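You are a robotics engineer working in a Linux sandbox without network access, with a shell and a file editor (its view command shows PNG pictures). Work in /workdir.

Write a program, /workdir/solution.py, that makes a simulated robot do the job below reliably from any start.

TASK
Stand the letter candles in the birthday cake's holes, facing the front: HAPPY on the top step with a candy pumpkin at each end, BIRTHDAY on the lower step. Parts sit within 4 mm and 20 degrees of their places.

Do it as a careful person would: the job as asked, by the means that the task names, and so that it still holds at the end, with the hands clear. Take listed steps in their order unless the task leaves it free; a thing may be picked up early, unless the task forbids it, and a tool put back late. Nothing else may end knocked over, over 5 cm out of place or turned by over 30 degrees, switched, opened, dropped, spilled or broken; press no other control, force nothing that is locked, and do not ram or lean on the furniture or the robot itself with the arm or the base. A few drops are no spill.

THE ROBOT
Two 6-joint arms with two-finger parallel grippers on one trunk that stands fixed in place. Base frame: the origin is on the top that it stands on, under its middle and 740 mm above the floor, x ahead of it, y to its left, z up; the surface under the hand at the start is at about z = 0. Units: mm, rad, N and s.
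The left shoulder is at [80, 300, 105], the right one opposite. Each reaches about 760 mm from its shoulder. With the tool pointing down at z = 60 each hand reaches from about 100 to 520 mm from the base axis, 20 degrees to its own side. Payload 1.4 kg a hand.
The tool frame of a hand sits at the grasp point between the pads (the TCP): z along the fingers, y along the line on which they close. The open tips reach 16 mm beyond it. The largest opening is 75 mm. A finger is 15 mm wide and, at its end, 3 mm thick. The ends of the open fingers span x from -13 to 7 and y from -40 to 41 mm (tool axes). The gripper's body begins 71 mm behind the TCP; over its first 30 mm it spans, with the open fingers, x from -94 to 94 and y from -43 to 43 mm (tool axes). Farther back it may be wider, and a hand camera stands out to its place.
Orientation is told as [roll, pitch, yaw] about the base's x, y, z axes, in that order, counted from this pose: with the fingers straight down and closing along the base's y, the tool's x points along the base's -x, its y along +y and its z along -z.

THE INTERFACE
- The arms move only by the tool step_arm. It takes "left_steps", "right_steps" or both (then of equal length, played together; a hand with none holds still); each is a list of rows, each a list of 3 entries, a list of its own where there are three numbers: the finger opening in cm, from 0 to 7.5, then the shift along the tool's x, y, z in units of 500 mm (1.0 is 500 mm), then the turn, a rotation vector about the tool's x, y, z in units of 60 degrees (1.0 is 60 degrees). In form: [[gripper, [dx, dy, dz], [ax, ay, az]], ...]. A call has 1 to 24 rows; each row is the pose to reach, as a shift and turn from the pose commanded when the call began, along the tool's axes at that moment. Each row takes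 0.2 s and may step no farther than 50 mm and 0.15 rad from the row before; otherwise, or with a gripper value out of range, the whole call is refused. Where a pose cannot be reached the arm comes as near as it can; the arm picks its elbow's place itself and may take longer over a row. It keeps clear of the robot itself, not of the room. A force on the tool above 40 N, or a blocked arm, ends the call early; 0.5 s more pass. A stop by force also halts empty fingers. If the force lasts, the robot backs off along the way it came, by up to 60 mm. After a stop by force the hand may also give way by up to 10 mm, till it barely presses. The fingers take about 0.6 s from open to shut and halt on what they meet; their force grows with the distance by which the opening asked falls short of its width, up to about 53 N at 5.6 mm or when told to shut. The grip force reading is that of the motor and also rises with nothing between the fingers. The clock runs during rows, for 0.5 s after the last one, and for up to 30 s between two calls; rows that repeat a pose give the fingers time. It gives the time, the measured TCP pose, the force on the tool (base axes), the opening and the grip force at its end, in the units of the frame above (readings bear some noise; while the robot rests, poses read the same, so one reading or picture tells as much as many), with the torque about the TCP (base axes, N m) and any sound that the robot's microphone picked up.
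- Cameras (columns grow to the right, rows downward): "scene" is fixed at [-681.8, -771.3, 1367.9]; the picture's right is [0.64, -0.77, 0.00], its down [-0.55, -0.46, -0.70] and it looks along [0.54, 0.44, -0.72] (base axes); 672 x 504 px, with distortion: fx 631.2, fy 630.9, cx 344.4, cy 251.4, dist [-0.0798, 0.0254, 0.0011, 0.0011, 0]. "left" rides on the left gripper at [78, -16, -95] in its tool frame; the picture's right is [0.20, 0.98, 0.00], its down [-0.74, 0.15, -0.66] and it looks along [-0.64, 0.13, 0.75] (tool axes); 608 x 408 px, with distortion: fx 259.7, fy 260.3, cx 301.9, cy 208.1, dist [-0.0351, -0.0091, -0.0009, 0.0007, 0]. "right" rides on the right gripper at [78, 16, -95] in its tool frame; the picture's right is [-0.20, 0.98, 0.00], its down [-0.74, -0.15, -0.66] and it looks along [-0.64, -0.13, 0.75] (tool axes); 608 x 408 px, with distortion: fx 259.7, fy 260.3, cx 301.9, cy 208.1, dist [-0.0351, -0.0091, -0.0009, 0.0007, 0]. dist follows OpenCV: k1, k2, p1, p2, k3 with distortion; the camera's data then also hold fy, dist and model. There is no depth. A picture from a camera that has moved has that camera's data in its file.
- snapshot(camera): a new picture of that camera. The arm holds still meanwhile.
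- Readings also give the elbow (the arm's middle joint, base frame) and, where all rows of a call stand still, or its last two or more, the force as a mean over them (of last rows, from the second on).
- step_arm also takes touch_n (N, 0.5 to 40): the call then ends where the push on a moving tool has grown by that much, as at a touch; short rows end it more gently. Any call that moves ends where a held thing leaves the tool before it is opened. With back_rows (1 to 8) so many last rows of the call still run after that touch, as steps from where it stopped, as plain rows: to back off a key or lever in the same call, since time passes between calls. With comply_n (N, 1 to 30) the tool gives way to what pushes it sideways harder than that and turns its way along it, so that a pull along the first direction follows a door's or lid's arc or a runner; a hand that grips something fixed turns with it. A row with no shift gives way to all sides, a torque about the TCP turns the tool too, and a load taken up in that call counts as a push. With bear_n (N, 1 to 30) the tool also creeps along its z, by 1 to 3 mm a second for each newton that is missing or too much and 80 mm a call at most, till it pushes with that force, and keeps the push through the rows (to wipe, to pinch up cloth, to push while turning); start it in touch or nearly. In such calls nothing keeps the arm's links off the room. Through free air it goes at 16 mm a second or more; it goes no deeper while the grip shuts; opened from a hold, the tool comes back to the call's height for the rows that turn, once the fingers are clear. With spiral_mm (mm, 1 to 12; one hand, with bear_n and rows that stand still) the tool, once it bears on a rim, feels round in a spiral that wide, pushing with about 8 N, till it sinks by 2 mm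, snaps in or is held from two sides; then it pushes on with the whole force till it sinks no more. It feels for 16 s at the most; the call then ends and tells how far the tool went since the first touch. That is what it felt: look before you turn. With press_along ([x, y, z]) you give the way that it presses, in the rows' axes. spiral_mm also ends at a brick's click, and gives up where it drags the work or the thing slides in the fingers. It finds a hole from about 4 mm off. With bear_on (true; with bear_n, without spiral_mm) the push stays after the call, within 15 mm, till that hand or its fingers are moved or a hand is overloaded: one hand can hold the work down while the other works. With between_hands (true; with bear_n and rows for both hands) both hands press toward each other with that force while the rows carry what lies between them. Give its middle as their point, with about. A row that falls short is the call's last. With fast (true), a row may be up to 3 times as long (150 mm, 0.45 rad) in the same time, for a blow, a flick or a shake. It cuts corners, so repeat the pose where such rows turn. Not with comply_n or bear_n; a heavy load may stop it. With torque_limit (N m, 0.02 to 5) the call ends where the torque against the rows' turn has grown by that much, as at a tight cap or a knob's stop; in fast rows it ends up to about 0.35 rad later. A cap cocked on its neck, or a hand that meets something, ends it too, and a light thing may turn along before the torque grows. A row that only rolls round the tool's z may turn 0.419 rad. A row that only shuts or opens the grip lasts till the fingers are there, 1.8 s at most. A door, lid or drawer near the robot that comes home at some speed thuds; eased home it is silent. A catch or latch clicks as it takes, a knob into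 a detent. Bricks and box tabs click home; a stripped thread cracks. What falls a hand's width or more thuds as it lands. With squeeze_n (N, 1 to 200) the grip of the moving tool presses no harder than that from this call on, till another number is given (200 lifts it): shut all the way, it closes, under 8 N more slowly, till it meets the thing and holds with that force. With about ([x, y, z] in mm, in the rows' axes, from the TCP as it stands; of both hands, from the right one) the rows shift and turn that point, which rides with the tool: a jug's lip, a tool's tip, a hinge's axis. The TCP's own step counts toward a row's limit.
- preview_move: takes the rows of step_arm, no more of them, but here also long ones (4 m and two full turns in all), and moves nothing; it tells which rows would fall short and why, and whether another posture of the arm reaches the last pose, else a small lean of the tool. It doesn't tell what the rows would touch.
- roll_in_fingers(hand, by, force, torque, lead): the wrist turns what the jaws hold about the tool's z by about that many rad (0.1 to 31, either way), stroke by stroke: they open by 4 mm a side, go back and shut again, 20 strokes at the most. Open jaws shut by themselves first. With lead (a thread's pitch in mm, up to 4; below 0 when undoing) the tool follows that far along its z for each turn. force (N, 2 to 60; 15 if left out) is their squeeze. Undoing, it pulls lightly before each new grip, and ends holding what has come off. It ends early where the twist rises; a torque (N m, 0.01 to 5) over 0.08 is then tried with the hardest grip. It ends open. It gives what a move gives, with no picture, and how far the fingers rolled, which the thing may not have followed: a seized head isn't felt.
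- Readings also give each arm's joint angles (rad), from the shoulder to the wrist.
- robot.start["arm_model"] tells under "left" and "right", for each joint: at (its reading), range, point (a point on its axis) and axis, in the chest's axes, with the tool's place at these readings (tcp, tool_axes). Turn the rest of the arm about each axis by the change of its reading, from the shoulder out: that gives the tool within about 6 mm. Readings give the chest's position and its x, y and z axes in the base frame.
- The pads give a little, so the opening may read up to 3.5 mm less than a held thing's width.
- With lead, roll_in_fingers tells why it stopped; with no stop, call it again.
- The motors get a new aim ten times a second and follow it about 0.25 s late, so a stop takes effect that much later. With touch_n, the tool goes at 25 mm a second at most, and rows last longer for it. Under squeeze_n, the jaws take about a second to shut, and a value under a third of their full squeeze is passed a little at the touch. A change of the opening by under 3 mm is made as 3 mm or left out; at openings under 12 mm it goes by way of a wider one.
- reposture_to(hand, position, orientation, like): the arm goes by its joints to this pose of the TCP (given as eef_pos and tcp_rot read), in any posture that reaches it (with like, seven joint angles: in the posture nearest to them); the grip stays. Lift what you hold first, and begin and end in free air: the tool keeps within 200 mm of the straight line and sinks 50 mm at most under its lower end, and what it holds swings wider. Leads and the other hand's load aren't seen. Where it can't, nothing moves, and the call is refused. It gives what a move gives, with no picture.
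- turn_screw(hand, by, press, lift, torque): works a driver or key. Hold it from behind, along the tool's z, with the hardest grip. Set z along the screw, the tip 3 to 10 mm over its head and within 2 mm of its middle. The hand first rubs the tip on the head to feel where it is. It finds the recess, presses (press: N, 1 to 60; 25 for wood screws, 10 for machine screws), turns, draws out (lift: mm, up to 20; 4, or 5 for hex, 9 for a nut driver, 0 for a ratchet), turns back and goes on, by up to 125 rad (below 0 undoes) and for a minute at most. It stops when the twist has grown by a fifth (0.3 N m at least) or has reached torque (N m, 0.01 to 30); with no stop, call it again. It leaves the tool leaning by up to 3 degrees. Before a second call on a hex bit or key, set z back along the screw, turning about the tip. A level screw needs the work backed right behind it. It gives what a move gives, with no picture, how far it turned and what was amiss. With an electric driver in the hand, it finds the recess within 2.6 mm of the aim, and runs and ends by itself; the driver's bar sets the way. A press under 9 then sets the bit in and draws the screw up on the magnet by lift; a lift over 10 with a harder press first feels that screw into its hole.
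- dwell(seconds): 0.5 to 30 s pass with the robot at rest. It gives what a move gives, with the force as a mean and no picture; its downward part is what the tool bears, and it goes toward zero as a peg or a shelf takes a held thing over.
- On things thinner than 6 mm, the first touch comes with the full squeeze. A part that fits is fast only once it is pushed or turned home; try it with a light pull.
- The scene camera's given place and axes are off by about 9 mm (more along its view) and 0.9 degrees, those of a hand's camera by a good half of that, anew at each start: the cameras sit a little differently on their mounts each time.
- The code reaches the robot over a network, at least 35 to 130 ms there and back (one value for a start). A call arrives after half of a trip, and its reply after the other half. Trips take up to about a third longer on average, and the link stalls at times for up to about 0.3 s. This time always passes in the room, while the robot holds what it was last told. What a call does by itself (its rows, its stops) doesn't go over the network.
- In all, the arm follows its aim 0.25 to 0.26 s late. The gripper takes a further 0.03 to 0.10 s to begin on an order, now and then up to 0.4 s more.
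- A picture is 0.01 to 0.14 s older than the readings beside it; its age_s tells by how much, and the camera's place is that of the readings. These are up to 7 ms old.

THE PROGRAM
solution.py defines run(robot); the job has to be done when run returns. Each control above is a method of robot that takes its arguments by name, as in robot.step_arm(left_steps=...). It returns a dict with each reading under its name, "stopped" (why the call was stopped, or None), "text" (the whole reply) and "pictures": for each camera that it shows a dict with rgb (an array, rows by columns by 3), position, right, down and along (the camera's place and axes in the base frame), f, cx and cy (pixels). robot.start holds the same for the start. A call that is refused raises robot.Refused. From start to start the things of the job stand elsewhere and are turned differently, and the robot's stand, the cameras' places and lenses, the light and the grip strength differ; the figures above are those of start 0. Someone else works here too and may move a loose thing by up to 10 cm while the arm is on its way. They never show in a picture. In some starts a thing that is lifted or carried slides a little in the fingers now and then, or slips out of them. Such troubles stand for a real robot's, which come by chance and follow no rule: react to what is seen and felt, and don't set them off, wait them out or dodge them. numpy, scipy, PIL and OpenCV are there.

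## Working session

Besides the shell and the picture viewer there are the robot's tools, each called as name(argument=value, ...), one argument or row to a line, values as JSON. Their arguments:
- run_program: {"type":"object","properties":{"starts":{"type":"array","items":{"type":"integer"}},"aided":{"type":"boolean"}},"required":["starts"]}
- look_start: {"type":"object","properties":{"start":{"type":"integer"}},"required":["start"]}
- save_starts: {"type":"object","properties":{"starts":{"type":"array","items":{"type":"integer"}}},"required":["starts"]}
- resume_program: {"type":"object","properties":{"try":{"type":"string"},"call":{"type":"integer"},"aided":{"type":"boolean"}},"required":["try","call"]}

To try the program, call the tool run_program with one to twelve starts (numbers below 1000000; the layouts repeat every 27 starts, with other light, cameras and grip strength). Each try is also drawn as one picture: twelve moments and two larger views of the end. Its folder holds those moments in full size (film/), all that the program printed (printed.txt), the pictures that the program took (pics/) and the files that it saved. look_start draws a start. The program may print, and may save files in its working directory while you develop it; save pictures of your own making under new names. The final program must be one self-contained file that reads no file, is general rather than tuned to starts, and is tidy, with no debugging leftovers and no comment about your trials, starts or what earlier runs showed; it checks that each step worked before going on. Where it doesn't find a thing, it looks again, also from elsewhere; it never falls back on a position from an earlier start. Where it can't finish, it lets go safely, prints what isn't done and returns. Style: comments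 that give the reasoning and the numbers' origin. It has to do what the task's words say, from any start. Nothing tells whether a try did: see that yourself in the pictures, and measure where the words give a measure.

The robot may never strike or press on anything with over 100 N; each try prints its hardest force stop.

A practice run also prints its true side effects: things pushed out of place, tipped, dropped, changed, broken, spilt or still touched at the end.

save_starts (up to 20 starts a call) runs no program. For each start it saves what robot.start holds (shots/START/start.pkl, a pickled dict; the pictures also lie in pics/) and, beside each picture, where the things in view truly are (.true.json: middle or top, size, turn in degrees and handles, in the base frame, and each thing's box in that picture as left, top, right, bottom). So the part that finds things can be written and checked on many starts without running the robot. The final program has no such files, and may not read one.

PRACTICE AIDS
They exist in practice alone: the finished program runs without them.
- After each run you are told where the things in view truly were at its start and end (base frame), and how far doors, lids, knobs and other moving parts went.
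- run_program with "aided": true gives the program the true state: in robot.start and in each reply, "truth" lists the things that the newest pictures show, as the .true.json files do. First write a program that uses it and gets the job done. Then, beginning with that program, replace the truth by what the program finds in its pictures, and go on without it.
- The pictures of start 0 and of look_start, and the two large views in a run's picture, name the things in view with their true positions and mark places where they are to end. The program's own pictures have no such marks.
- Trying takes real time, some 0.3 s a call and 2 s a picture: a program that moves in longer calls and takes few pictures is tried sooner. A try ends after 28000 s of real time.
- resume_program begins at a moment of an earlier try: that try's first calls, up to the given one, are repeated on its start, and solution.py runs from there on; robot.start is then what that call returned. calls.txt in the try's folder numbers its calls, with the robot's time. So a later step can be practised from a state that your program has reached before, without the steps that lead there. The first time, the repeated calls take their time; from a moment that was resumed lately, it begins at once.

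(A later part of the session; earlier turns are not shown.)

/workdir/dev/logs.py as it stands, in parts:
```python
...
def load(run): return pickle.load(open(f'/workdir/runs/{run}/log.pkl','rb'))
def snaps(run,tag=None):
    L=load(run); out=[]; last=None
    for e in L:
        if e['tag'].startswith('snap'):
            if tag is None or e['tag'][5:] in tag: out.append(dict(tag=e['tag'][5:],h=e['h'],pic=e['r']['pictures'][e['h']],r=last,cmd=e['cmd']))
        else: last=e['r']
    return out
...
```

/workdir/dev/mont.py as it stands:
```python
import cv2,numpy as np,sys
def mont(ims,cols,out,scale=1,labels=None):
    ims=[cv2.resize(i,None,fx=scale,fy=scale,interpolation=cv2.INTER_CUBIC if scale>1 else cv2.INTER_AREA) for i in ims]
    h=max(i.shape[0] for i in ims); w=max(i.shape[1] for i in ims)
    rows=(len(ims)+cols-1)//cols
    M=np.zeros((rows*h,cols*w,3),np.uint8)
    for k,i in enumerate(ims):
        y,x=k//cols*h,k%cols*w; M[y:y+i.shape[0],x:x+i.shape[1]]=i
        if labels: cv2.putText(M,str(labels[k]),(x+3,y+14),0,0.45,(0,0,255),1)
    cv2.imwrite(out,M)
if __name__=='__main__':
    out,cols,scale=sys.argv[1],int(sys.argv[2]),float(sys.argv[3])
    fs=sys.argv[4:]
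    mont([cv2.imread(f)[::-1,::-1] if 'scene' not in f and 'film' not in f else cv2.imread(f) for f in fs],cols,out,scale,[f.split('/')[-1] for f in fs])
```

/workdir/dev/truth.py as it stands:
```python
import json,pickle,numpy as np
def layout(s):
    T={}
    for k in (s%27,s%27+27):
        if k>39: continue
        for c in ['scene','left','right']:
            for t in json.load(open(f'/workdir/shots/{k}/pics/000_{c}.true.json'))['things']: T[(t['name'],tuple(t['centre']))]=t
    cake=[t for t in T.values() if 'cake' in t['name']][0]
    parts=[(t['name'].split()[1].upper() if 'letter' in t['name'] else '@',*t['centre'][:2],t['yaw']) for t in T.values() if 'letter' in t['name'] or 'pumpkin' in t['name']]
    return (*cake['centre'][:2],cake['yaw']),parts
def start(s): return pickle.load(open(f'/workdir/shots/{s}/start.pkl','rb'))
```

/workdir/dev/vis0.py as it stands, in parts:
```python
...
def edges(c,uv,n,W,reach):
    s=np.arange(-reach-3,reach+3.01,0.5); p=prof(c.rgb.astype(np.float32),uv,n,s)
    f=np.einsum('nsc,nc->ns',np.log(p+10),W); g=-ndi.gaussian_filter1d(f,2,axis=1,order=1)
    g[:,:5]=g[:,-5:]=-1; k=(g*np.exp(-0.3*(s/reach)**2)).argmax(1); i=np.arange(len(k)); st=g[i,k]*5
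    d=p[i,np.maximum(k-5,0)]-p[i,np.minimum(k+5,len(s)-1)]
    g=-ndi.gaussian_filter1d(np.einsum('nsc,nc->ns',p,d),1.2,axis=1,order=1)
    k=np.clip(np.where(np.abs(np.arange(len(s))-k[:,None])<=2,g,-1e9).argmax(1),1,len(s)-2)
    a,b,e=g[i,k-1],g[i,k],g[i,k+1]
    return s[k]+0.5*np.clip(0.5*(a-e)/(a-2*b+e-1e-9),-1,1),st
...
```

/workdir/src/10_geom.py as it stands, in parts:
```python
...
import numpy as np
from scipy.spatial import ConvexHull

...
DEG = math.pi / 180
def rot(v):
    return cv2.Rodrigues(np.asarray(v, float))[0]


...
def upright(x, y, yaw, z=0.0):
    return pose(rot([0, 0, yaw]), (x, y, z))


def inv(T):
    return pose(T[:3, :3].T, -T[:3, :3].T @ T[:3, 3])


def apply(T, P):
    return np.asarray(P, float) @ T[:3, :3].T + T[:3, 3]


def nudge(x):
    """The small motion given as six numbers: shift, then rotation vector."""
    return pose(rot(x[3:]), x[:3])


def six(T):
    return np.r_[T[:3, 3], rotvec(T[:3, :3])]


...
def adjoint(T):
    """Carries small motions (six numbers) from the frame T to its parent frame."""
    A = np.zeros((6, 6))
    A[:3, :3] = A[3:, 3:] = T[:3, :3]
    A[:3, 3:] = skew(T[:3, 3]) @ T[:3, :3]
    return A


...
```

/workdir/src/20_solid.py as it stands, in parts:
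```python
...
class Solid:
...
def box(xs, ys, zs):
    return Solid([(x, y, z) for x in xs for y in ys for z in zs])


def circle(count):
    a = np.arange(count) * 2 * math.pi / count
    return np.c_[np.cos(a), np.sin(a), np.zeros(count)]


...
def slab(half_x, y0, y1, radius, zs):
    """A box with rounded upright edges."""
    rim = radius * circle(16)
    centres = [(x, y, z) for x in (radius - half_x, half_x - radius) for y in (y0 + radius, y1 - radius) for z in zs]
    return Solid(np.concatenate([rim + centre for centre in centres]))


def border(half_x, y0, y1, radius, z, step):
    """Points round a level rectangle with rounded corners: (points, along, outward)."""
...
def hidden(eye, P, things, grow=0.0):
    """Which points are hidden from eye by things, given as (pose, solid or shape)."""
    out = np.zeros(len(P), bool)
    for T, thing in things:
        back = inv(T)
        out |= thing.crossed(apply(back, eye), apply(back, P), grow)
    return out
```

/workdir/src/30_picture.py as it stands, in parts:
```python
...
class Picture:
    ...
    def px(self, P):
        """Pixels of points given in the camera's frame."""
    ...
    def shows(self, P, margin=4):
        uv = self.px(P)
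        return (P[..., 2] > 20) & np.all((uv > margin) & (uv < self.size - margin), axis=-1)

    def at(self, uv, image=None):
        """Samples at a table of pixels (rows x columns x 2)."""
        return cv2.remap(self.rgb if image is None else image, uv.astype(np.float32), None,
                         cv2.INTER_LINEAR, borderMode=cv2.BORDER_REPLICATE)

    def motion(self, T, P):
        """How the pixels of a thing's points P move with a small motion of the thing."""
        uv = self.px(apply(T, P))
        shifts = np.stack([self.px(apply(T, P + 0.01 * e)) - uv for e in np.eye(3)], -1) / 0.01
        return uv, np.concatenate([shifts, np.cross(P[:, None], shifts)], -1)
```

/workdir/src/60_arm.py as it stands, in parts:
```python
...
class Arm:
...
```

run_program(
  starts=[55,56,58,61,63,65],
)

```text
start 55: the program ran to its end; ended at 35 s after 26 calls; force stops 0; side effects: none; picture: runs/009_start55/film.png
truly, at the start (base frame, mm): birthday cake middle [380.0, 25.0, 52.0], turned -86.0 degrees; candy pumpkin middle [403.0, 349.0, 30.0], turned 42.0 degrees; letter h candle middle [352.0, -284.0, 37.0], turned -93.0 degrees; letter a candle middle [313.0, 444.0, 37.0], turned -74.0 degrees; letter p candle middle [438.0, -331.0, 37.0], turned -88.0 degrees; letter p candle middle [350.0, 280.0, 37.0], turned -67.0 degrees; letter y candle middle [426.0, -220.0, 37.0], turned -77.0 degrees; candy pumpkin middle [364.0, -395.0, 31.0], turned -93.0 degrees; letter b candle middle [338.0, 335.0, 37.0], turned -74.0 degrees; letter i candle middle [444.0, -387.0, 37.0], turned -88.0 degrees; letter r candle middle [404.0, 407.0, 37.0], turned -67.0 degrees; letter t candle middle [347.0, -228.0, 37.0], turned -77.0 degrees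; letter h candle middle [432.0, -276.0, 37.0], turned -93.0 degrees; letter d candle middle [326.0, 389.0, 37.0], turned -74.0 degrees; letter a candle middle [428.0, 298.0, 37.0], turned -81.0 degrees; letter y candle middle [391.0, 462.0, 37.0], turned -67.0 degrees
truly, at the end (base frame, mm): birthday cake middle [380.0, 25.0, 52.0], turned -86.0 degrees; candy pumpkin middle [400.0, 349.0, 30.0], turned 42.0 degrees; letter h candle middle [352.0, -284.0, 37.0], turned -93.0 degrees; letter a candle middle [313.0, 444.0, 37.0], turned -74.0 degrees; letter p candle middle [438.0, -331.0, 37.0], turned -88.0 degrees; letter p candle middle [350.0, 280.0, 37.0], turned -67.0 degrees; letter y candle middle [426.0, -220.0, 37.0], turned -77.0 degrees; candy pumpkin middle [364.0, -395.0, 31.0], turned -93.0 degrees; letter b candle middle [338.0, 335.0, 37.0], turned -74.0 degrees; letter i candle middle [444.0, -387.0, 37.0], turned -88.0 degrees; letter r candle middle [404.0, 407.0, 37.0], turned -67.0 degrees; letter t candle middle [347.0, -228.0, 37.0], turned -77.0 degrees; letter h candle middle [432.0, -276.0, 37.0], turned -93.0 degrees; letter d candle middle [326.0, 389.0, 37.0], turned -74.0 degrees; letter a candle middle [428.0, 298.0, 37.0], turned -81.0 degrees; letter y candle middle [391.0, 462.0, 37.0], turned -67.0 degrees

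start 56: the program ran to its end; ended at 34 s after 26 calls; force stops 0; side effects: none; picture: runs/009_start56/film.png
truly, at the start (base frame, mm): birthday cake middle [222.0, 26.0, 52.0], turned -93.0 degrees; candy pumpkin middle [314.0, 347.0, 31.0], turned -86.0 degrees; letter h candle middle [226.0, -256.0, 37.0], turned -97.0 degrees; letter a candle middle [240.0, 463.0, 37.0], turned -90.0 degrees; letter p candle middle [308.0, -309.0, 37.0], turned -92.0 degrees; letter p candle middle [231.0, 295.0, 37.0], turned -83.0 degrees; letter y candle middle [304.0, -198.0, 37.0], turned -81.0 degrees; candy pumpkin middle [230.0, -368.0, 31.0], turned -97.0 degrees; letter b candle middle [234.0, 351.0, 37.0], turned -90.0 degrees; letter i candle middle [309.0, -365.0, 37.0], turned -92.0 degrees; letter r candle middle [317.0, 403.0, 37.0], turned -83.0 degrees; letter t candle middle [224.0, -200.0, 37.0], turned -81.0 degrees; letter h candle middle [306.0, -253.0, 37.0], turned -97.0 degrees; letter d candle middle [237.0, 407.0, 37.0], turned -90.0 degrees; letter a candle middle [311.0, 291.0, 37.0], turned -97.0 degrees; letter y candle middle [319.0, 459.0, 37.0], turned -83.0 degrees
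truly, at the end (base frame, mm): birthday cake middle [222.0, 26.0, 52.0], turned -93.0 degrees; candy pumpkin middle [314.0, 347.0, 31.0], turned -86.0 degrees; letter h candle middle [226.0, -256.0, 37.0], turned -97.0 degrees; letter a candle middle [240.0, 463.0, 37.0], turned -90.0 degrees; letter p candle middle [308.0, -309.0, 37.0], turned -92.0 degrees; letter p candle middle [231.0, 295.0, 37.0], turned -83.0 degrees; letter y candle middle [304.0, -198.0, 37.0], turned -81.0 degrees; candy pumpkin middle [230.0, -368.0, 31.0], turned -97.0 degrees; letter b candle middle [234.0, 351.0, 37.0], turned -90.0 degrees; letter i candle middle [309.0, -365.0, 37.0], turned -92.0 degrees; letter r candle middle [317.0, 403.0, 37.0], turned -83.0 degrees; letter t candle middle [224.0, -200.0, 37.0], turned -81.0 degrees; letter h candle middle [306.0, -253.0, 37.0], turned -97.0 degrees; letter d candle middle [237.0, 407.0, 37.0], turned -90.0 degrees; letter a candle middle [311.0, 291.0, 37.0], turned -97.0 degrees; letter y candle middle [319.0, 459.0, 37.0], turned -83.0 degrees

start 58: the program ran to its end; ended at 34 s after 26 calls; force stops 0; side effects: none; picture: runs/009_start58/film.png
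truly, at the start (base frame, mm): birthday cake middle [327.0, 21.0, 52.0], turned 90.0 degrees; candy pumpkin middle [425.0, 349.0, 31.0], turned -66.0 degrees; letter h candle middle [351.0, -273.0, 37.0], turned -107.0 degrees; letter a candle middle [316.0, 433.0, 37.0], turned -70.0 degrees; letter p candle middle [422.0, -340.0, 37.0], turned -102.0 degrees; letter p candle middle [365.0, 272.0, 37.0], turned -63.0 degrees; letter y candle middle [438.0, -230.0, 37.0], turned -91.0 degrees; candy pumpkin middle [334.0, -384.0, 31.0], turned -107.0 degrees; letter b candle middle [349.0, 326.0, 37.0], turned -70.0 degrees; letter i candle middle [414.0, -396.0, 37.0], turned -102.0 degrees; letter r candle middle [409.0, 403.0, 37.0], turned -63.0 degrees; letter t candle middle [359.0, -218.0, 37.0], turned -91.0 degrees; letter h candle middle [430.0, -285.0, 37.0], turned -107.0 degrees; letter d candle middle [332.0, 380.0, 37.0], turned -70.0 degrees; letter a candle middle [441.0, 295.0, 37.0], turned -77.0 degrees; letter y candle middle [393.0, 456.0, 37.0], turned -63.0 degrees
truly, at the end (base frame, mm): birthday cake middle [327.0, 21.0, 52.0], turned 90.0 degrees; candy pumpkin middle [425.0, 349.0, 31.0], turned -66.0 degrees; letter h candle middle [351.0, -273.0, 37.0], turned -107.0 degrees; letter a candle middle [316.0, 433.0, 37.0], turned -70.0 degrees; letter p candle middle [422.0, -340.0, 37.0], turned -102.0 degrees; letter p candle middle [365.0, 272.0, 37.0], turned -63.0 degrees; letter y candle middle [438.0, -230.0, 37.0], turned -91.0 degrees; candy pumpkin middle [334.0, -384.0, 31.0], turned -107.0 degrees; letter b candle middle [349.0, 326.0, 37.0], turned -70.0 degrees; letter i candle middle [414.0, -396.0, 37.0], turned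 -102.0 degrees; letter r candle middle [409.0, 403.0, 37.0], turned -63.0 degrees; letter t candle middle [359.0, -218.0, 37.0], turned -91.0 degrees; letter h candle middle [430.0, -285.0, 37.0], turned -107.0 degrees; letter d candle middle [332.0, 380.0, 37.0], turned -70.0 degrees; letter a candle middle [441.0, 295.0, 37.0], turned -77.0 degrees; letter y candle middle [393.0, 456.0, 37.0], turned -63.0 degrees

start 61: the program ran to its end; ended at 36 s after 26 calls; force stops 0; side effects: none; picture: runs/009_start61/film.png
truly, at the start (base frame, mm): birthday cake middle [343.0, -14.0, 52.0], turned 179.0 degrees; candy pumpkin middle [441.0, 284.0, 31.0], turned -83.0 degrees; letter h candle middle [327.0, -300.0, 37.0], turned -118.0 degrees; letter a candle middle [360.0, 396.0, 37.0], turned -87.0 degrees; letter p candle middle [384.0, -379.0, 37.0], turned -113.0 degrees; letter p candle middle [361.0, 228.0, 37.0], turned -80.0 degrees; letter y candle middle [421.0, -274.0, 37.0], turned -102.0 degrees; candy pumpkin middle [290.0, -406.0, 31.0], turned -118.0 degrees; letter b candle middle [361.0, 284.0, 37.0], turned -87.0 degrees; letter i candle middle [366.0, -432.0, 37.0], turned -113.0 degrees; letter r candle middle [441.0, 340.0, 37.0], turned -80.0 degrees; letter t candle middle [345.0, -247.0, 37.0], turned -102.0 degrees; letter h candle middle [402.0, -326.0, 37.0], turned -118.0 degrees; letter d candle middle [361.0, 340.0, 37.0], turned -87.0 degrees; letter a candle middle [441.0, 228.0, 37.0], turned -94.0 degrees; letter y candle middle [440.0, 396.0, 37.0], turned -80.0 degrees
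truly, at the end (base frame, mm): birthday cake middle [343.0, -14.0, 52.0], turned 179.0 degrees; candy pumpkin middle [441.0, 284.0, 31.0], turned -83.0 degrees; letter h candle middle [327.0, -300.0, 37.0], turned -118.0 degrees; letter a candle middle [360.0, 396.0, 37.0], turned -87.0 degrees; letter p candle middle [384.0, -379.0, 37.0], turned -113.0 degrees; letter p candle middle [361.0, 228.0, 37.0], turned -80.0 degrees; letter y candle middle [421.0, -274.0, 37.0], turned -102.0 degrees; candy pumpkin middle [290.0, -406.0, 31.0], turned -118.0 degrees; letter b candle middle [361.0, 284.0, 37.0], turned -87.0 degrees; letter i candle middle [366.0, -432.0, 37.0], turned -113.0 degrees; letter r candle middle [441.0, 340.0, 37.0], turned -80.0 degrees; letter t candle middle [345.0, -247.0, 37.0], turned -102.0 degrees; letter h candle middle [402.0, -326.0, 37.0], turned -118.0 degrees; letter d candle middle [361.0, 340.0, 37.0], turned -87.0 degrees; letter a candle middle [441.0, 228.0, 37.0], turned -94.0 degrees; letter y candle middle [440.0, 396.0, 37.0], turned -80.0 degrees

start 63: the program ran to its end; ended at 34 s after 26 calls; force stops 0; side effects: none; picture: runs/009_start63/film.png
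truly, at the start (base frame, mm): birthday cake middle [338.0, 119.0, 52.0], turned -92.0 degrees; candy pumpkin middle [397.0, 442.0, 31.0], turned -89.0 degrees; letter h candle middle [311.0, -189.0, 37.0], turned -85.0 degrees; letter a candle middle [330.0, 562.0, 37.0], turned -93.0 degrees; letter p candle middle [402.0, -223.0, 37.0], turned -80.0 degrees; letter p candle middle [311.0, 395.0, 37.0], turned -86.0 degrees; letter y candle middle [374.0, -115.0, 37.0], turned -69.0 degrees; candy pumpkin middle [339.0, -297.0, 31.0], turned -85.0 degrees; letter b candle middle [318.0, 451.0, 37.0], turned -93.0 degrees; letter i candle middle [416.0, -277.0, 37.0], turned -80.0 degrees; letter r candle middle [403.0, 497.0, 37.0], turned -86.0 degrees; letter t candle middle [297.0, -135.0, 37.0], turned -69.0 degrees; letter h candle middle [388.0, -169.0, 37.0], turned -85.0 degrees; letter d candle middle [324.0, 506.0, 37.0], turned -93.0 degrees; letter a candle middle [391.0, 386.0, 37.0], turned -100.0 degrees; letter y candle middle [410.0, 553.0, 37.0], turned -86.0 degrees
truly, at the end (base frame, mm): birthday cake middle [338.0, 119.0, 52.0], turned -92.0 degrees; candy pumpkin middle [397.0, 442.0, 31.0], turned -89.0 degrees; letter h candle middle [311.0, -189.0, 37.0], turned -85.0 degrees; letter a candle middle [330.0, 562.0, 37.0], turned -93.0 degrees; letter p candle middle [402.0, -223.0, 37.0], turned -80.0 degrees; letter p candle middle [311.0, 395.0, 37.0], turned -86.0 degrees; letter y candle middle [374.0, -115.0, 37.0], turned -69.0 degrees; candy pumpkin middle [339.0, -297.0, 31.0], turned -85.0 degrees; letter b candle middle [318.0, 451.0, 37.0], turned -93.0 degrees; letter i candle middle [416.0, -277.0, 37.0], turned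 -80.0 degrees; letter r candle middle [403.0, 497.0, 37.0], turned -86.0 degrees; letter t candle middle [297.0, -135.0, 37.0], turned -69.0 degrees; letter h candle middle [388.0, -169.0, 37.0], turned -85.0 degrees; letter d candle middle [324.0, 506.0, 37.0], turned -93.0 degrees; letter a candle middle [391.0, 386.0, 37.0], turned -100.0 degrees; letter y candle middle [410.0, 553.0, 37.0], turned -86.0 degrees

start 65: the program ran to its end; ended at 34 s after 26 calls; force stops 0; side effects: none; picture: runs/009_start65/film.png
truly, at the start (base frame, mm): birthday cake middle [278.0, 11.0, 52.0], turned -18.0 degrees; candy pumpkin middle [426.0, 335.0, 31.0], turned -91.0 degrees; letter h candle middle [364.0, -266.0, 37.0], turned -97.0 degrees; letter a candle middle [363.0, 457.0, 37.0], turned -95.0 degrees; letter p candle middle [445.0, -320.0, 37.0], turned -92.0 degrees; letter p candle middle [338.0, 291.0, 37.0], turned -88.0 degrees; letter y candle middle [442.0, -208.0, 37.0], turned -81.0 degrees; candy pumpkin middle [367.0, -378.0, 31.0], turned -97.0 degrees; letter b candle middle [347.0, 347.0, 37.0], turned -95.0 degrees; letter i candle middle [447.0, -376.0, 37.0], turned -92.0 degrees; letter r candle middle [434.0, 390.0, 37.0], turned -88.0 degrees; letter t candle middle [362.0, -210.0, 37.0], turned -81.0 degrees; letter h candle middle [444.0, -264.0, 37.0], turned -97.0 degrees; letter d candle middle [355.0, 402.0, 37.0], turned -95.0 degrees; letter a candle middle [417.0, 279.0, 37.0], turned -102.0 degrees; letter y candle middle [442.0, 446.0, 37.0], turned -88.0 degrees
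truly, at the end (base frame, mm): birthday cake middle [278.0, 11.0, 52.0], turned -18.0 degrees; candy pumpkin middle [426.0, 335.0, 31.0], turned -91.0 degrees; letter h candle middle [364.0, -266.0, 37.0], turned -97.0 degrees; letter a candle middle [363.0, 457.0, 37.0], turned -95.0 degrees; letter p candle middle [445.0, -320.0, 37.0], turned -92.0 degrees; letter p candle middle [338.0, 291.0, 37.0], turned -88.0 degrees; letter y candle middle [442.0, -208.0, 37.0], turned -81.0 degrees; candy pumpkin middle [367.0, -378.0, 31.0], turned -97.0 degrees; letter b candle middle [347.0, 347.0, 37.0], turned -95.0 degrees; letter i candle middle [447.0, -376.0, 37.0], turned -92.0 degrees; letter r candle middle [434.0, 390.0, 37.0], turned -88.0 degrees; letter t candle middle [362.0, -210.0, 37.0], turned -81.0 degrees; letter h candle middle [444.0, -264.0, 37.0], turned -97.0 degrees; letter d candle middle [355.0, 402.0, 37.0], turned -95.0 degrees; letter a candle middle [417.0, 279.0, 37.0], turned -102.0 degrees; letter y candle middle [442.0, 446.0, 37.0], turned -88.0 degrees
```

```bash
cd /workdir/dev && tail -3 ../runs/009_start55/printed.txt | cut -c1-200; python - <<'EOF'
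import glob,cv2
from mont import mont
fs=[]
for s,h in((55,'left'),(56,'left'),(61,'right'),(63,'right'),(58,'left'),(65,'right')):
    fs+=sorted(glob.glob(f'../runs/009_start{s}/pics/*_{h}.png'))[1:]
mont([cv2.imread(f)[::-1,::-1] for f in fs],5,'../view/a.png',0.5)
EOF
```

```text
calls 27 real 73 cpu 2
                                                                                                                                                                                                        
```

View /workdir/view/a.png

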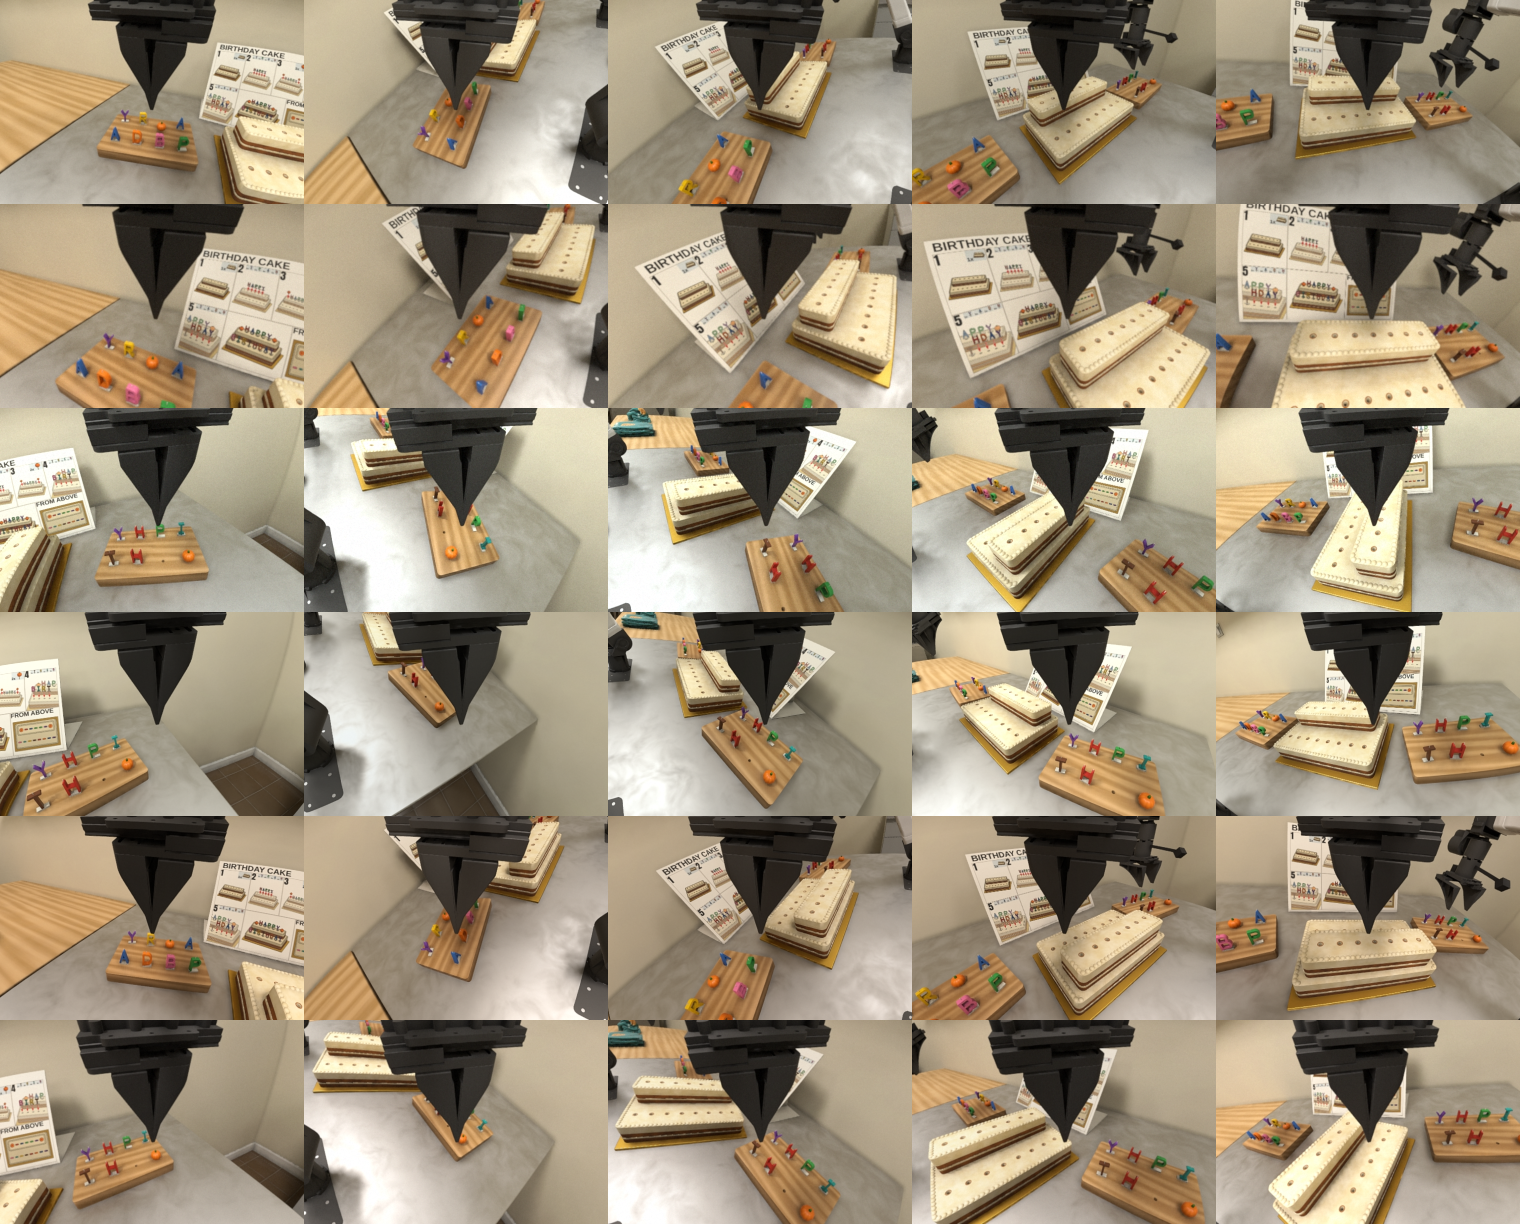

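```bash
cd /workdir && sed -i 's/^from scipy.spatial import ConvexHull/from scipy import ndimage\nfrom scipy.spatial import ConvexHull/' src/10_geom.py && cat >> src/30_picture.py <<'EOF'


def find_edges(picture, uv, across, feature, reach):
    """Looks from each pixel uv up to reach pixels along and against across for the place
    where the feature falls. Gives how far off that place is, and the height of the fall."""
    s = np.arange(-reach - 3, reach + 3.01, 0.5)
    line = uv[:, None] + s[:, None] * across[:, None]
    beside = across[:, None, ::-1] * (1, -1)
    colours = sum(picture.at(line + k * beside) for k in (-1, 0, 1)) / 3
    fall = -5 * ndimage.gaussian_filter1d(feature(colours), 2, axis=1, order=1)
    fall[:, :5] = fall[:, -5:] = -1
    i, k = np.arange(len(uv)), (fall * np.exp(-0.4 * (s / reach) ** 2)).argmax(axis=1)
    height = fall[i, k]
    # A feature is not linear in the light, so it would shift a blurred edge. The exact
    # place is the steepest point of the mix between the colours on the two sides.
    contrast = colours[i, np.maximum(k - 5, 0)] - colours[i, np.minimum(k + 5, len(s) - 1)]
    fall = -ndimage.gaussian_filter1d(np.einsum("nsc,nc->ns", colours, contrast), 1.4, axis=1, order=1)
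    near = np.abs(np.arange(len(s)) - k[:, None]) <= 3
    k = np.where(near, fall, -np.inf).argmax(axis=1).clip(1, len(s) - 2)
    before, top, after = fall[i, k - 1], fall[i, k], fall[i, k + 1]
    return s[k] + 0.25 * np.clip((before - after) / (before - 2 * top + after - 1e-9), -2, 2), height


class Fit:
    """The pose T of a thing in the camera's frame, from a guess with the covariance spread.

    edges(eye) lists what shows from eye (in the thing's frame) as groups of: points on
    edges, their directions, the way out of the thing, and a feature that falls that way.
    info and pull are what the picture alone says: its cost is x'(info)x - 2(pull)'x for a
    small motion x of T. seen counts the edge points in view, met those found in place."""

    def __init__(self, picture, guess, spread, edges):
        self.T, self.info, self.pull = guess, np.zeros((6, 6)), np.zeros(6)
        self.seen = self.met = 0
        self.prior, self.moved = np.linalg.inv(spread), np.zeros(6)
        reach, last_rounds = None, 2
        while last_rounds:
            groups = self.in_view(picture, edges)
            if not groups:
                self.seen = self.met = 0
                return
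            J = np.concatenate([group[0] for group in groups])
            if reach is None:
                reach = np.clip(2.5 * np.sqrt(np.percentile(np.sum(J @ spread * J, axis=1), 80)), 3, 26)
            found = [find_edges(picture, *group[1:], reach) for group in groups]
            offset, height = (np.concatenate(column) for column in zip(*found))
            self.improve(guess, J, offset, np.clip(height / 0.2 - 0.5, 0, 1), reach / 5)
            last_rounds -= reach == 3
            reach = max(3, 0.6 * reach)

    def in_view(self, picture, edges):
        groups = []
        for P, along, outward, feature in edges(inv(self.T)[:3, 3]):
            keep = picture.shows(apply(self.T, P))
            if keep.any():
                uv, J = picture.motion(self.T, P[keep])
                across = np.einsum("nij,nj->ni", J[..., :3], along[keep])[:, ::-1] * (1, -1)
                sense = np.sign(np.einsum("ni,nij,nj->n", across, J[..., :3], outward[keep]))
                across *= (sense / (np.linalg.norm(across, axis=1) + 1e-9))[:, None]
                groups.append((np.einsum("ni,nij->nj", across, J), uv, across, feature))
        return groups

    def improve(self, guess, J, offset, sure, tolerance):
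        """A robust least-squares step; the tolerance (pixels) narrows as it goes."""
        step = np.zeros(6)
        for slack in (4, 2, 1.5, 1, 1):
            weight = sure / (1 + ((offset - J @ step) / (slack * tolerance)) ** 2) ** 2 / tolerance ** 2
            self.info = J.T @ (J * weight[:, None])
            step = np.linalg.solve(self.info + self.prior, J.T @ (weight * offset) - self.prior @ self.moved)
        self.T = self.T @ nudge(step)
        self.moved = six(inv(guess) @ self.T)
        self.left = offset - J @ step
        self.pull = J.T @ (weight * self.left)
        self.hits = (sure > 0.3) & (np.abs(self.left) < 1.3)
        self.seen, self.met = len(offset), int(self.hits.sum())

    @property
    def share(self):
        return self.met / max(self.seen, 1)

    @property
    def spread(self):
        return np.linalg.inv(self.info + self.prior)
EOF
cat > dev/boot.py <<'EOF'
import glob,json,pickle,sys,os,time
for f in ('10_geom','20_solid','30_picture','60_arm'): exec(open(f'/workdir/src/{f}.py').read())
from mont import mont
from truth import layout
np.set_printoptions(precision=2,suppress=True,linewidth=200)
def loadrun(run):
    """list of (name,kwargs,reply) with pictures filled in"""
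    d=f'/workdir/runs/{run}'; L=pickle.load(open(d+'/log.pkl','rb'))
    for i,(n,k,r) in enumerate(L):
        if isinstance(r,dict):
            for c,p in r['pictures'].items(): p['rgb']=cv2.imread(f'{d}/pics/{i:03d}_{c}.png')[...,::-1]
    return L
class R0:
    def __init__(s,st): s.start=st
def surveys():
    out={}
    for d in sorted(glob.glob('/workdir/runs/009_*')):
        L=loadrun(os.path.basename(d)); s=int(d.split('start')[1]); pics=[]
        for n,k,r in L:
            if n=='snapshot': pics.append((k['camera'],r['pictures'][k['camera']],last[k['camera']+'_width']))
            else: last=r
        out[s]=(L[0][2],pics)
    import logs
    for run,s in(('005_start3',3),('006_start15',15)):
        S=logs.snaps(run,['block','cake']); out[s]=(pickle.load(open(f'/workdir/shots/{s}/start.pkl','rb')),[(x['h'],x['pic'],x['r'][x['h']+'_width']) for x in S if x['h']!='scene'])
    return out
def blocks_of(parts):
    out=[]
    for sg in(1,-1):
        P=np.array([p[1:3] for p in parts if p[2]*sg>0 and p[0]!='@']); best=None
        H=np.array([(u,v) for u in(-84,-28,28,84) for v in(-40,40)])
        for yaw in np.arange(-140,-40,0.25):
            Q=H@rot([0,0,yaw*DEG])[:2,:2].T
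            for h in Q:
                c=P[0]-h
                d=P[:,None]-(Q+c)[None]; j=np.linalg.norm(d,axis=2).argmin(1); e=d[np.arange(len(P)),j]; c=c+e.mean(0); e=((e-e.mean(0))**2).sum()
                if best is None or e<best[0]: best=(e,c,yaw)
        out.append(upright(*best[1],best[2]*DEG))
    return out
def draw(pic,T,groups,im=None,k=2):
    if im is None: im=cv2.resize(pic.raw[...,::-1].astype(np.uint8),None,fx=k,fy=k,interpolation=cv2.INTER_CUBIC)
    for j,g in enumerate(groups):
        P=apply(T,g[0]); P=P[pic.shows(P)]
        for u in pic.px(P): cv2.circle(im,tuple(np.round((u+.5)*k-.5).astype(int)),1,[(255,0,0),(0,255,0),(0,0,255),(255,0,255),(255,255,0)][j%5],-1)
    return im
EOF
cat > dev/m2.py <<'EOF'
from boot import *
def ramp(v,a,b): return np.clip((v-a)/(b-a),0,1)
def Y(c): return np.log(c[...,0]+6)-np.log(c[...,2]+6)
deep=lambda c:ramp(Y(c),0.6,1.2); wood=lambda c:ramp(Y(c),0.3,0.85); ring=lambda c:0.8*(np.log(c[...,0]+6)-np.log(c[...,1]+6)-np.log(c[...,2]+6))
H=np.array([(34*(i-3),41,104) for i in range(7)]+[(34*(i-3.5),-45,58) for i in range(8)],float)
G=dict(top=[128,5,77,12,83],low=[145,-90,90,12,36],board=[160,-105,105,4,4],block=[120,-75,75,8,28])
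def gripper(w):
    out=[box((-94,6),(-43,43),(-101,-62))]
    for s in(1,-1): out.append(Solid([(x,s*(w/2+y),z) for x,y,z in[(6,0,16.3),(6,3,16),(-5,0,16.4),(6,24,-48),(-63,0,-48),(6,25,-71),(6,0,-71),(-63,0,-71),(-63,25,-71)]]))
    return out
TOP=slab(127,6,76,12,(58,105)); LOW=slab(144,-89,89,12,(4,59)); BLK=slab(120,-75,75,8,(0,28))
def vis(eye,g,occ,face=0.25):
    P,al,out=g; d=eye-P; d/=np.linalg.norm(d,axis=1)[:,None]; k=~hidden(eye,P+3*d,occ,1.0)
    if face is not None: k&=np.sum(d*out,1)>face
    return P[k],al[k],out[k]
def cake_edges(occ):
    occ=occ+[(np.eye(4),TOP),(np.eye(4),LOW)]
    def f(eye):
        gs=[]
        for n in('top','low'):
            P,al,out=vis(eye,border(*G[n],8),occ[:-2]+([] if n=='top' else []),0.25); gs.append((P,al,np.tile([0,0,1.],(len(P),1)),deep))
        P,al,out=border(*G['board'],10); P=P.copy(); P[np.sum((eye-P)*out,1)>0,2]=0
        gs.append((*vis(eye,(P,al,out),occ,None),deep))
        C=circle(8); P=(H[:,None]+5.4*C).reshape(-1,3); out=np.tile(C,(15,1)); k=~hidden(eye,P+[0,0,2.5],occ,0.5)
        gs.append((P[k],np.cross([0,0,1],out[k]),out[k],ring)); return gs
    return f
def block_edges(occ):
    def f(eye):
        P,al,out=border(*G['block'],7); P=P.copy(); P[np.sum((eye-P)*out,1)>0,2]=0
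        return [(*vis(eye,(P,al,out),occ,None),wood)]
    return f
def cam_spread(T,mm,deg):
    A=adjoint(inv(T)); return A@np.diag([mm**2]*3+[(deg*DEG)**2]*3)@A.T
if __name__=='__main__':
  S=surveys(); res={}; rng=np.random.default_rng(0); ims=[]
  for s,(st,pics) in S.items():
    cake,parts=layout(s); C=upright(cake[0],cake[1],cake[2]*DEG); B=blocks_of(parts)
    arms={h:Arm(R0(st),h) for h in('left','right')}; res[s]=[]; o=''
    for i,(h,p,w) in enumerate(pics):
        pic=Picture(p); tool=pic.read@inv(arms[h].given_mount)
        if s==15 and i%3: continue
        for name,W,E in(('cake',C,cake_edges),('b0',B[0],block_edges),('b1',B[1],block_edges)):
            if name!='cake' and (name=='b0')!=(h=='left'): continue
            T0=inv(pic.read)@W; best=None
            for k in range(10):
                T=nudge(np.r_[rng.normal(0,5,3),rng.normal(0,2.2*DEG,3)]*(k>0))@T0
                occ=[(inv(T)@inv(arms[h].given_mount),g) for g in gripper(w)]
                f=Fit(pic,T,cam_spread(T,7,2),E(occ))
                if f.seen<25: break
                if best is None or f.met-0.3*f.seen>best.met-0.3*best.seen: best=f; bo=occ
                if f.share>0.85 and f.seen>60: break
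            if best is None: continue
            o+=f' {name}{i}:{best.met}/{best.seen}'
            res[s].append((h,i,name,best.T,best.info,best.pull,best.share,best.seen))
            if s in(56,61) and i in(2,8): ims.append(draw(pic,best.T,E(bo)(inv(best.T)[:3,3]),k=1)[::-1,::-1])
    print(s,o)
  pickle.dump(res,open('boot.pkl','wb')); mont(ims,3,'../view/a.png')
EOF
cd dev && time python m2.py
```

```text
[ WARN:0@0.737] global loadsave.cpp:275 findDecoder imread_('/workdir/runs/009_start55/pics/006_left.png'): can't open/read file: check file path/integrity
Traceback (most recent call last):
  File "/workdir/dev/m2.py", line 35, in <module>
    S=surveys(); res={}; rng=np.random.default_rng(0); ims=[]
  File "/workdir/dev/boot.py", line 18, in surveys
    L=loadrun(os.path.basename(d)); s=int(d.split('start')[1]); pics=[]
  File "/workdir/dev/boot.py", line 11, in loadrun
    for c,p in r['pictures'].items(): p['rgb']=cv2.imread(f'{d}/pics/{i:03d}_{c}.png')[...,::-1]
                                               ~~~~~~~~~~~~~~~~~~~~~~~~~~~~~~~~~~~~~~~^^^^^^^^^^
TypeError: 'NoneType' object is not subscriptable

real	0m1.248s
user	0m0.913s
sys	0m0.257s
```

View /workdir/view/a.png

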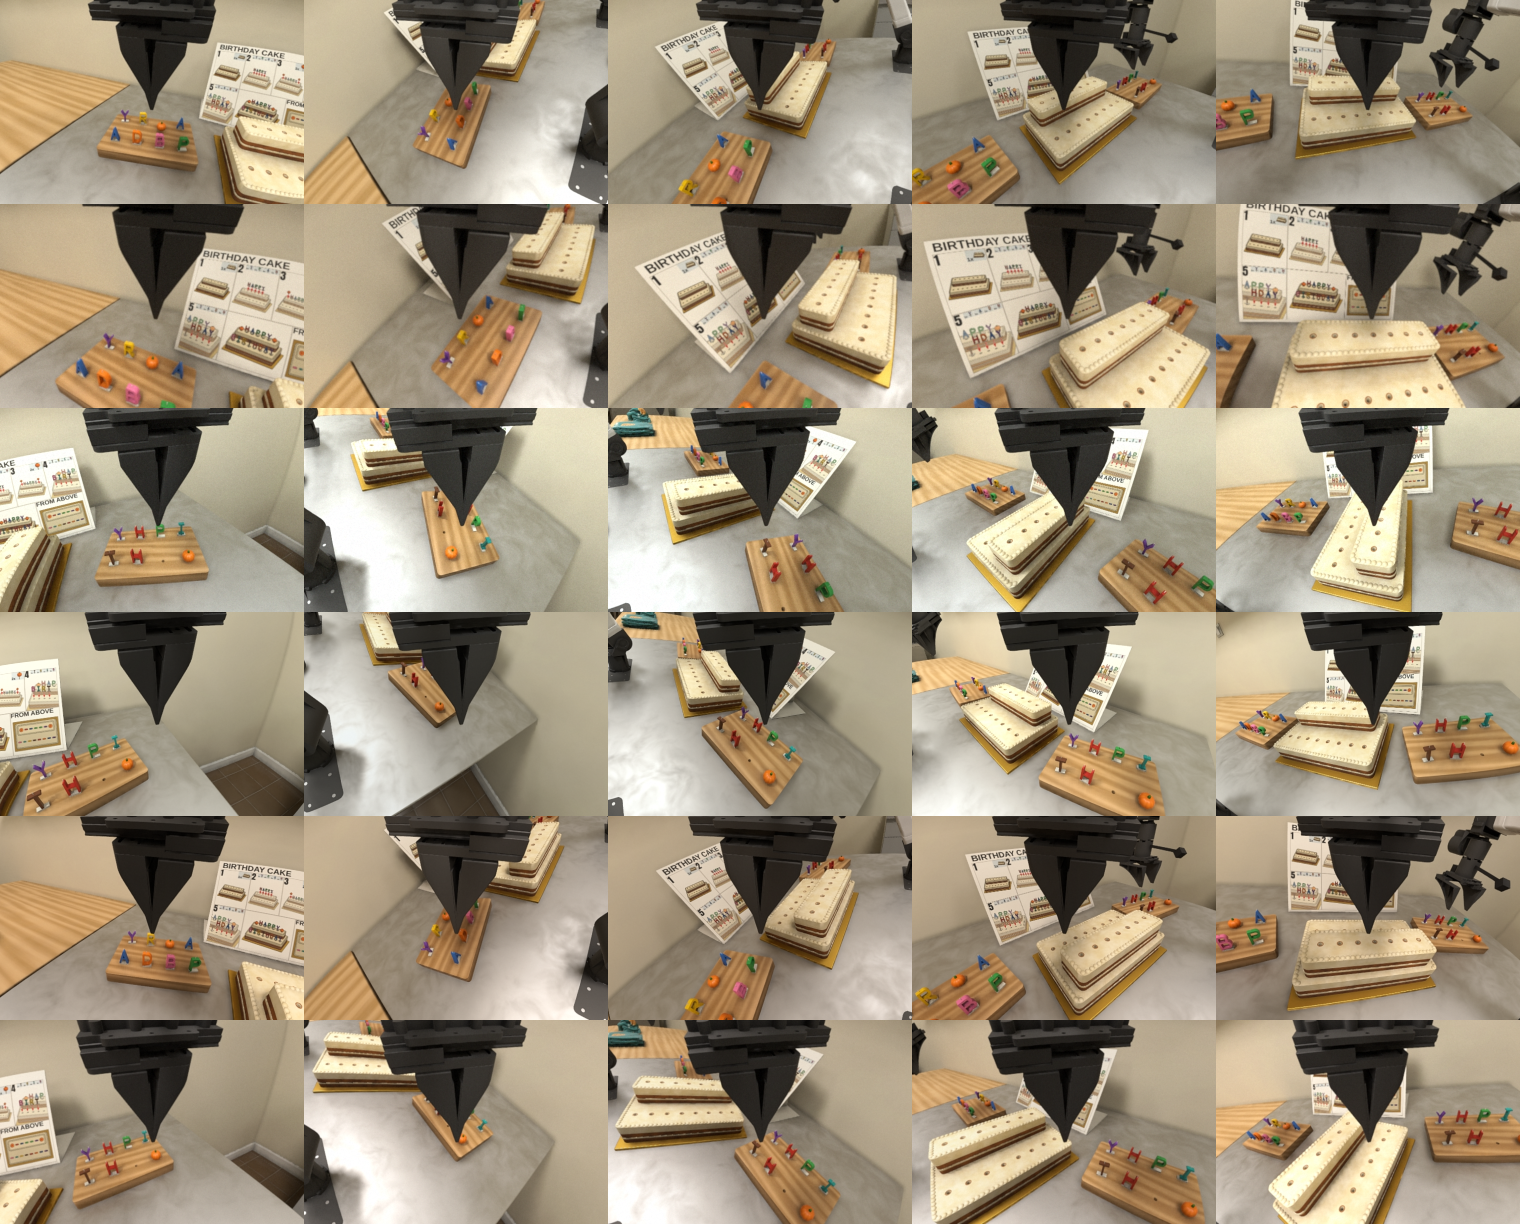

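```bash
cd /workdir/dev && ls ../runs/009_start55/pics/*.png | xargs -n1 basename | tr '\n' ' '; python - <<'EOF'
s=open('boot.py').read()
s=s.replace("""    for i,(n,k,r) in enumerate(L):
        if isinstance(r,dict):
            for c,p in r['pictures'].items(): p['rgb']=cv2.imread(f'{d}/pics/{i:03d}_{c}.png')[...,::-1]""","""    F={c:sorted(glob.glob(f'{d}/pics/*_{c}.png'),key=lambda f:int(os.path.basename(f).split('_')[0])) for c in('left','right','scene')}
    for i,(n,k,r) in enumerate(L):
        if isinstance(r,dict):
            for c,p in r['pictures'].items(): p['file']=F[c].pop(0); p['rgb']=cv2.imread(p['file'])[...,::-1]""")
open('boot.py','w').write(s)
EOF
time python m2.py
```

```text
000_left.png 000_right.png 000_scene.png 004_left.png 007_left.png 009_left.png 011_left.png 014_left.png 020_right.png 023_right.png 025_right.png 027_right.png 030_right.png 55  cake0:116/132 b00:98/106 cake1:97/102 b01:73/85 cake2:169/186 b02:56/61 cake3:218/234 b03:49/52 cake4:176/203 b04:50/53 cake5:65/67 b15:93/104 cake6:85/105 b16:70/74 cake7:182/218 b17:71/81 cake8:219/237 b18:65/71 cake9:181/215 b19:60/71
56  b00:60/71 cake1:168/181 b01:94/98 cake2:167/206 b02:35/35 cake3:145/157 cake4:133/133 b04:27/28 b15:40/49 cake6:164/209 b16:87/106 cake7:164/183 b17:50/53 cake8:127/169 b18:25/41 cake9:128/161 b19:31/38
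58  cake0:51/57 b00:100/106 cake1:69/69 b01:73/79 cake2:197/198 b02:56/61 cake3:182/210 b03:51/55 cake4:144/206 b04:52/56 cake5:37/41 b15:92/106 cake6:124/141 b16:66/69 cake7:202/203 b17:64/76 cake8:201/228 b18:70/77 cake9:158/226 b19:61/74
61  cake0:69/69 b00:92/101 cake1:90/103 b01:63/69 cake2:179/185 b02:73/82 cake3:186/198 b03:67/73 cake4:115/137 b04:69/75 cake5:94/94 b15:95/106 cake6:78/80 b16:69/75 cake7:126/126 b17:55/64 cake8:144/176 b18:50/55 cake9:98/137 b19:48/56
63  cake0:105/105 b00:93/106 cake1:190/197 b01:73/83 cake2:209/224 cake3:179/200 cake4:179/201 b15:73/86 cake6:116/134 b16:54/62 cake7:202/216 b17:91/101 cake8:227/236 b18:79/88 cake9:214/243 b19:83/96
65  cake0:36/36 b00:96/106 cake1:118/121 b01:74/84 cake2:167/173 b02:54/61 cake3:167/190 b03:39/47 cake4:111/128 b04:51/54 cake5:35/36 b15:92/104 cake6:162/196 b16:63/68 cake7:218/229 b17:78/89 cake8:210/210 b18:84/90 cake9:148/155 b19:72/83
3  b00:46/54 b01:47/58 b02:50/69 b03:45/65 cake4:32/35 b04:45/62 b05:28/40 b06:31/43 b07:34/46 b08:25/33 b09:49/60 cake10:76/76 b010:63/71 cake11:130/168 b011:47/54 cake12:63/74 b012:65/66 cake13:96/144 b013:41/50 cake14:80/82 b114:54/65 cake15:89/135 b115:69/83 cake16:59/88 b116:74/88 cake17:42/58 b117:61/78 cake18:15/28 b118:48/62 cake19:20/26 b119:33/47 b120:38/53 cake21:39/55 b121:35/49 cake22:54/80 b122:34/47 cake23:57/64 b123:60/68 cake24:107/122 b124:69/71 cake25:99/205 b125:48/53 cake26:110/110 cake27:74/75 cake28:99/99 cake29:97/98 cake30:60/60 b030:23/27 cake31:86/96 b031:56/62 cake32:124/141 cake33:119/133 cake34:163/167 cake35:101/103 cake36:135/139 cake37:128/130 cake38:95/95 b138:32/32 cake39:145/145 b139:64/68 cake40:190/206 cake41:167/174
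15  cake0:195/199 cake3:73/74 cake6:199/207 cake9:82/82 b09:50/60 cake12:159/177 cake15:151/158 cake18:139/142 cake21:75/75 cake24:157/158 cake27:124/155 cake30:73/73 b130:42/51 cake33:45/45 cake36:72/75 cake39:50/50 cake42:133/137 b145:37/39 cake48:139/165 cake51:81/85
real	1m8.510s
user	1m7.957s
sys	0m0.628s
```

```bash
cd /workdir/dev && cat > m3.py <<'EOF'
from m2 import *
import m2
S=surveys(); res=pickle.load(open('boot.pkl','rb'))
names=['top_x','top_y0','top_y1','top_r','top_z','low_x','low_y','low_r','low_z','bd_x','bd_y','bd_r','bd_z','vtop','vlow','zlow','ringr','b_x','b_y','b_r','b_z','b_z0','bd_z0','ztop']
g=np.array([128,5,77,12,83,145,90,12,36,160,105,4,4,41,-45,58,5.4,120,75,8,28,0,0,104.]); g0=g.copy()
def geo(g,name,eye):
    if name=='cake':
        a=border(g[0],g[1],g[2],g[3],g[4],8.03); b=border(g[5],-g[6],g[6],g[7],g[8],8.03); c=list(border(g[9],-g[10],g[10],g[11],g[12],10.03)); c[0]=c[0].copy(); c[0][np.sum((eye-c[0])*c[2],1)>0,2]=g[22]
        H=np.array([(34*(i-3),g[13],g[23]) for i in range(7)]+[(34*(i-3.5),g[14],g[15]) for i in range(8)],float); C=circle(8); out=np.tile(C,(15,1))
        return [a,b,c,((H[:,None]+g[16]*C).reshape(-1,3),np.cross([0,0,1],out),out)]
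    c=list(border(g[17],-g[18],g[18],g[19],g[20],7.03)); c[0]=c[0].copy(); c[0][np.sum((eye-c[0])*c[2],1)>0,2]=g[21]
    return [c]
obs=[]
for s in res:
    st,pics=S[s]; arms={h:Arm(R0(st),h) for h in('left','right')}
    for h,i,name,T,_,_,share,seen in res[s]:
        if share>0.62 and seen>40: obs.append([s,h,i,name,T,Picture(pics[i][1]),pics[i][2],arms[h]])
for it in range(3):
    N=len(g); A=np.diag(np.full(N,1/9.)); b=(g0-g)/9; keep=[]; R={}
    for o in obs:
        s,h,i,name,T,pic,w,arm=o; eye=inv(T)[:3,3]; occ=[(inv(T)@inv(arm.given_mount),x) for x in gripper(w)]
        gs=geo(g,name,eye); dg=[geo(g+1e-4*e,name,eye) for e in np.eye(N)]; Js=[];rs=[];ws=[];ids=[]
        for j,(P,al,out) in enumerate(gs):
            d=eye-P; d/=np.linalg.norm(d,axis=1)[:,None]; k=pic.shows(apply(T,P))&~hidden(eye,P,occ,6)
            if name=='cake':
                if j<2: k&=np.sum(d*out,1)>0.3; out=np.tile([0,0,1.],(len(P),1))
                else: k&=~hidden(eye,P+[0,0,2.5]*(j==3 and 1 or 0) if j==3 else P,[(np.eye(4),TOP),(np.eye(4),LOW)],0.5 if j==3 else 3)
            if not k.any(): continue
            uv,J=pic.motion(T,P[k]); ac=np.einsum('nij,nj->ni',J[...,:3],al[k])[:,::-1]*(1,-1); ac*=(np.sign(np.einsum('ni,nij,nj->n',ac,J[...,:3],out[k]))/np.linalg.norm(ac,axis=1))[:,None]
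            J=np.einsum('ni,nij->nj',ac,J); off,ht=find_edges(pic,uv,ac,wood if name!='cake' else ring if j==3 else deep,4)
            Jg=np.stack([np.sum(J[:,:3]*(x[j][0][k]-P[k]),1)/1e-4 for x in dg],1)
            Js.append(np.c_[Jg,J]); rs.append(off); ws.append(ht>0.2); ids+=[name[0]+str(j)]*len(off)
        J=np.vstack(Js); r=np.concatenate(rs); wt=np.concatenate(ws)/(1+(r/(1.5 if it==0 else 0.8))**2)**2/0.5**2; ids=np.array(ids)
        for k in set(ids): R.setdefault(k,[]).append(r[ids==k])
        M=J.T@(J*wt[:,None]); v=J.T@(wt*r); Pi=np.linalg.inv(M[N:,N:]+np.linalg.inv(cam_spread(T,3,1)))
        A+=M[:N,:N]-M[:N,N:]@Pi@M[N:,:N]; b+=v[:N]-M[:N,N:]@Pi@v[N:]; keep.append((Pi,M[N:,:N],v[N:]))
    A[23,23]+=1e4; A[21,21]+=1e4; A[17,17]+=1e4
    d=np.linalg.solve(A,b); g=g+d
    for o,(Pi,M,v) in zip(obs,keep): o[4]=o[4]@nudge(Pi@(v-M@d))
    print({k:np.percentile(np.abs(np.concatenate(v)),[50,80]) for k,v in R.items()})
sd=np.sqrt(np.diag(np.linalg.inv(A))); print(' '.join(f'{n}={v:.2f}±{e:.2f}' for n,v,e in zip(names,g,sd)))
pickle.dump([o[:5] for o in obs],open('boot2.pkl','wb'))
EOF
time python m3.py
```

```text
Traceback (most recent call last):
  File "/workdir/dev/m3.py", line 33, in <module>
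    J=np.vstack(Js); r=np.concatenate(rs); wt=np.concatenate(ws)/(1+(r/(1.5 if it==0 else 0.8))**2)**2/0.5**2; ids=np.array(ids)
ValueError: need at least one array to concatenate

real	0m8.940s
user	0m7.786s
sys	0m1.242s
```

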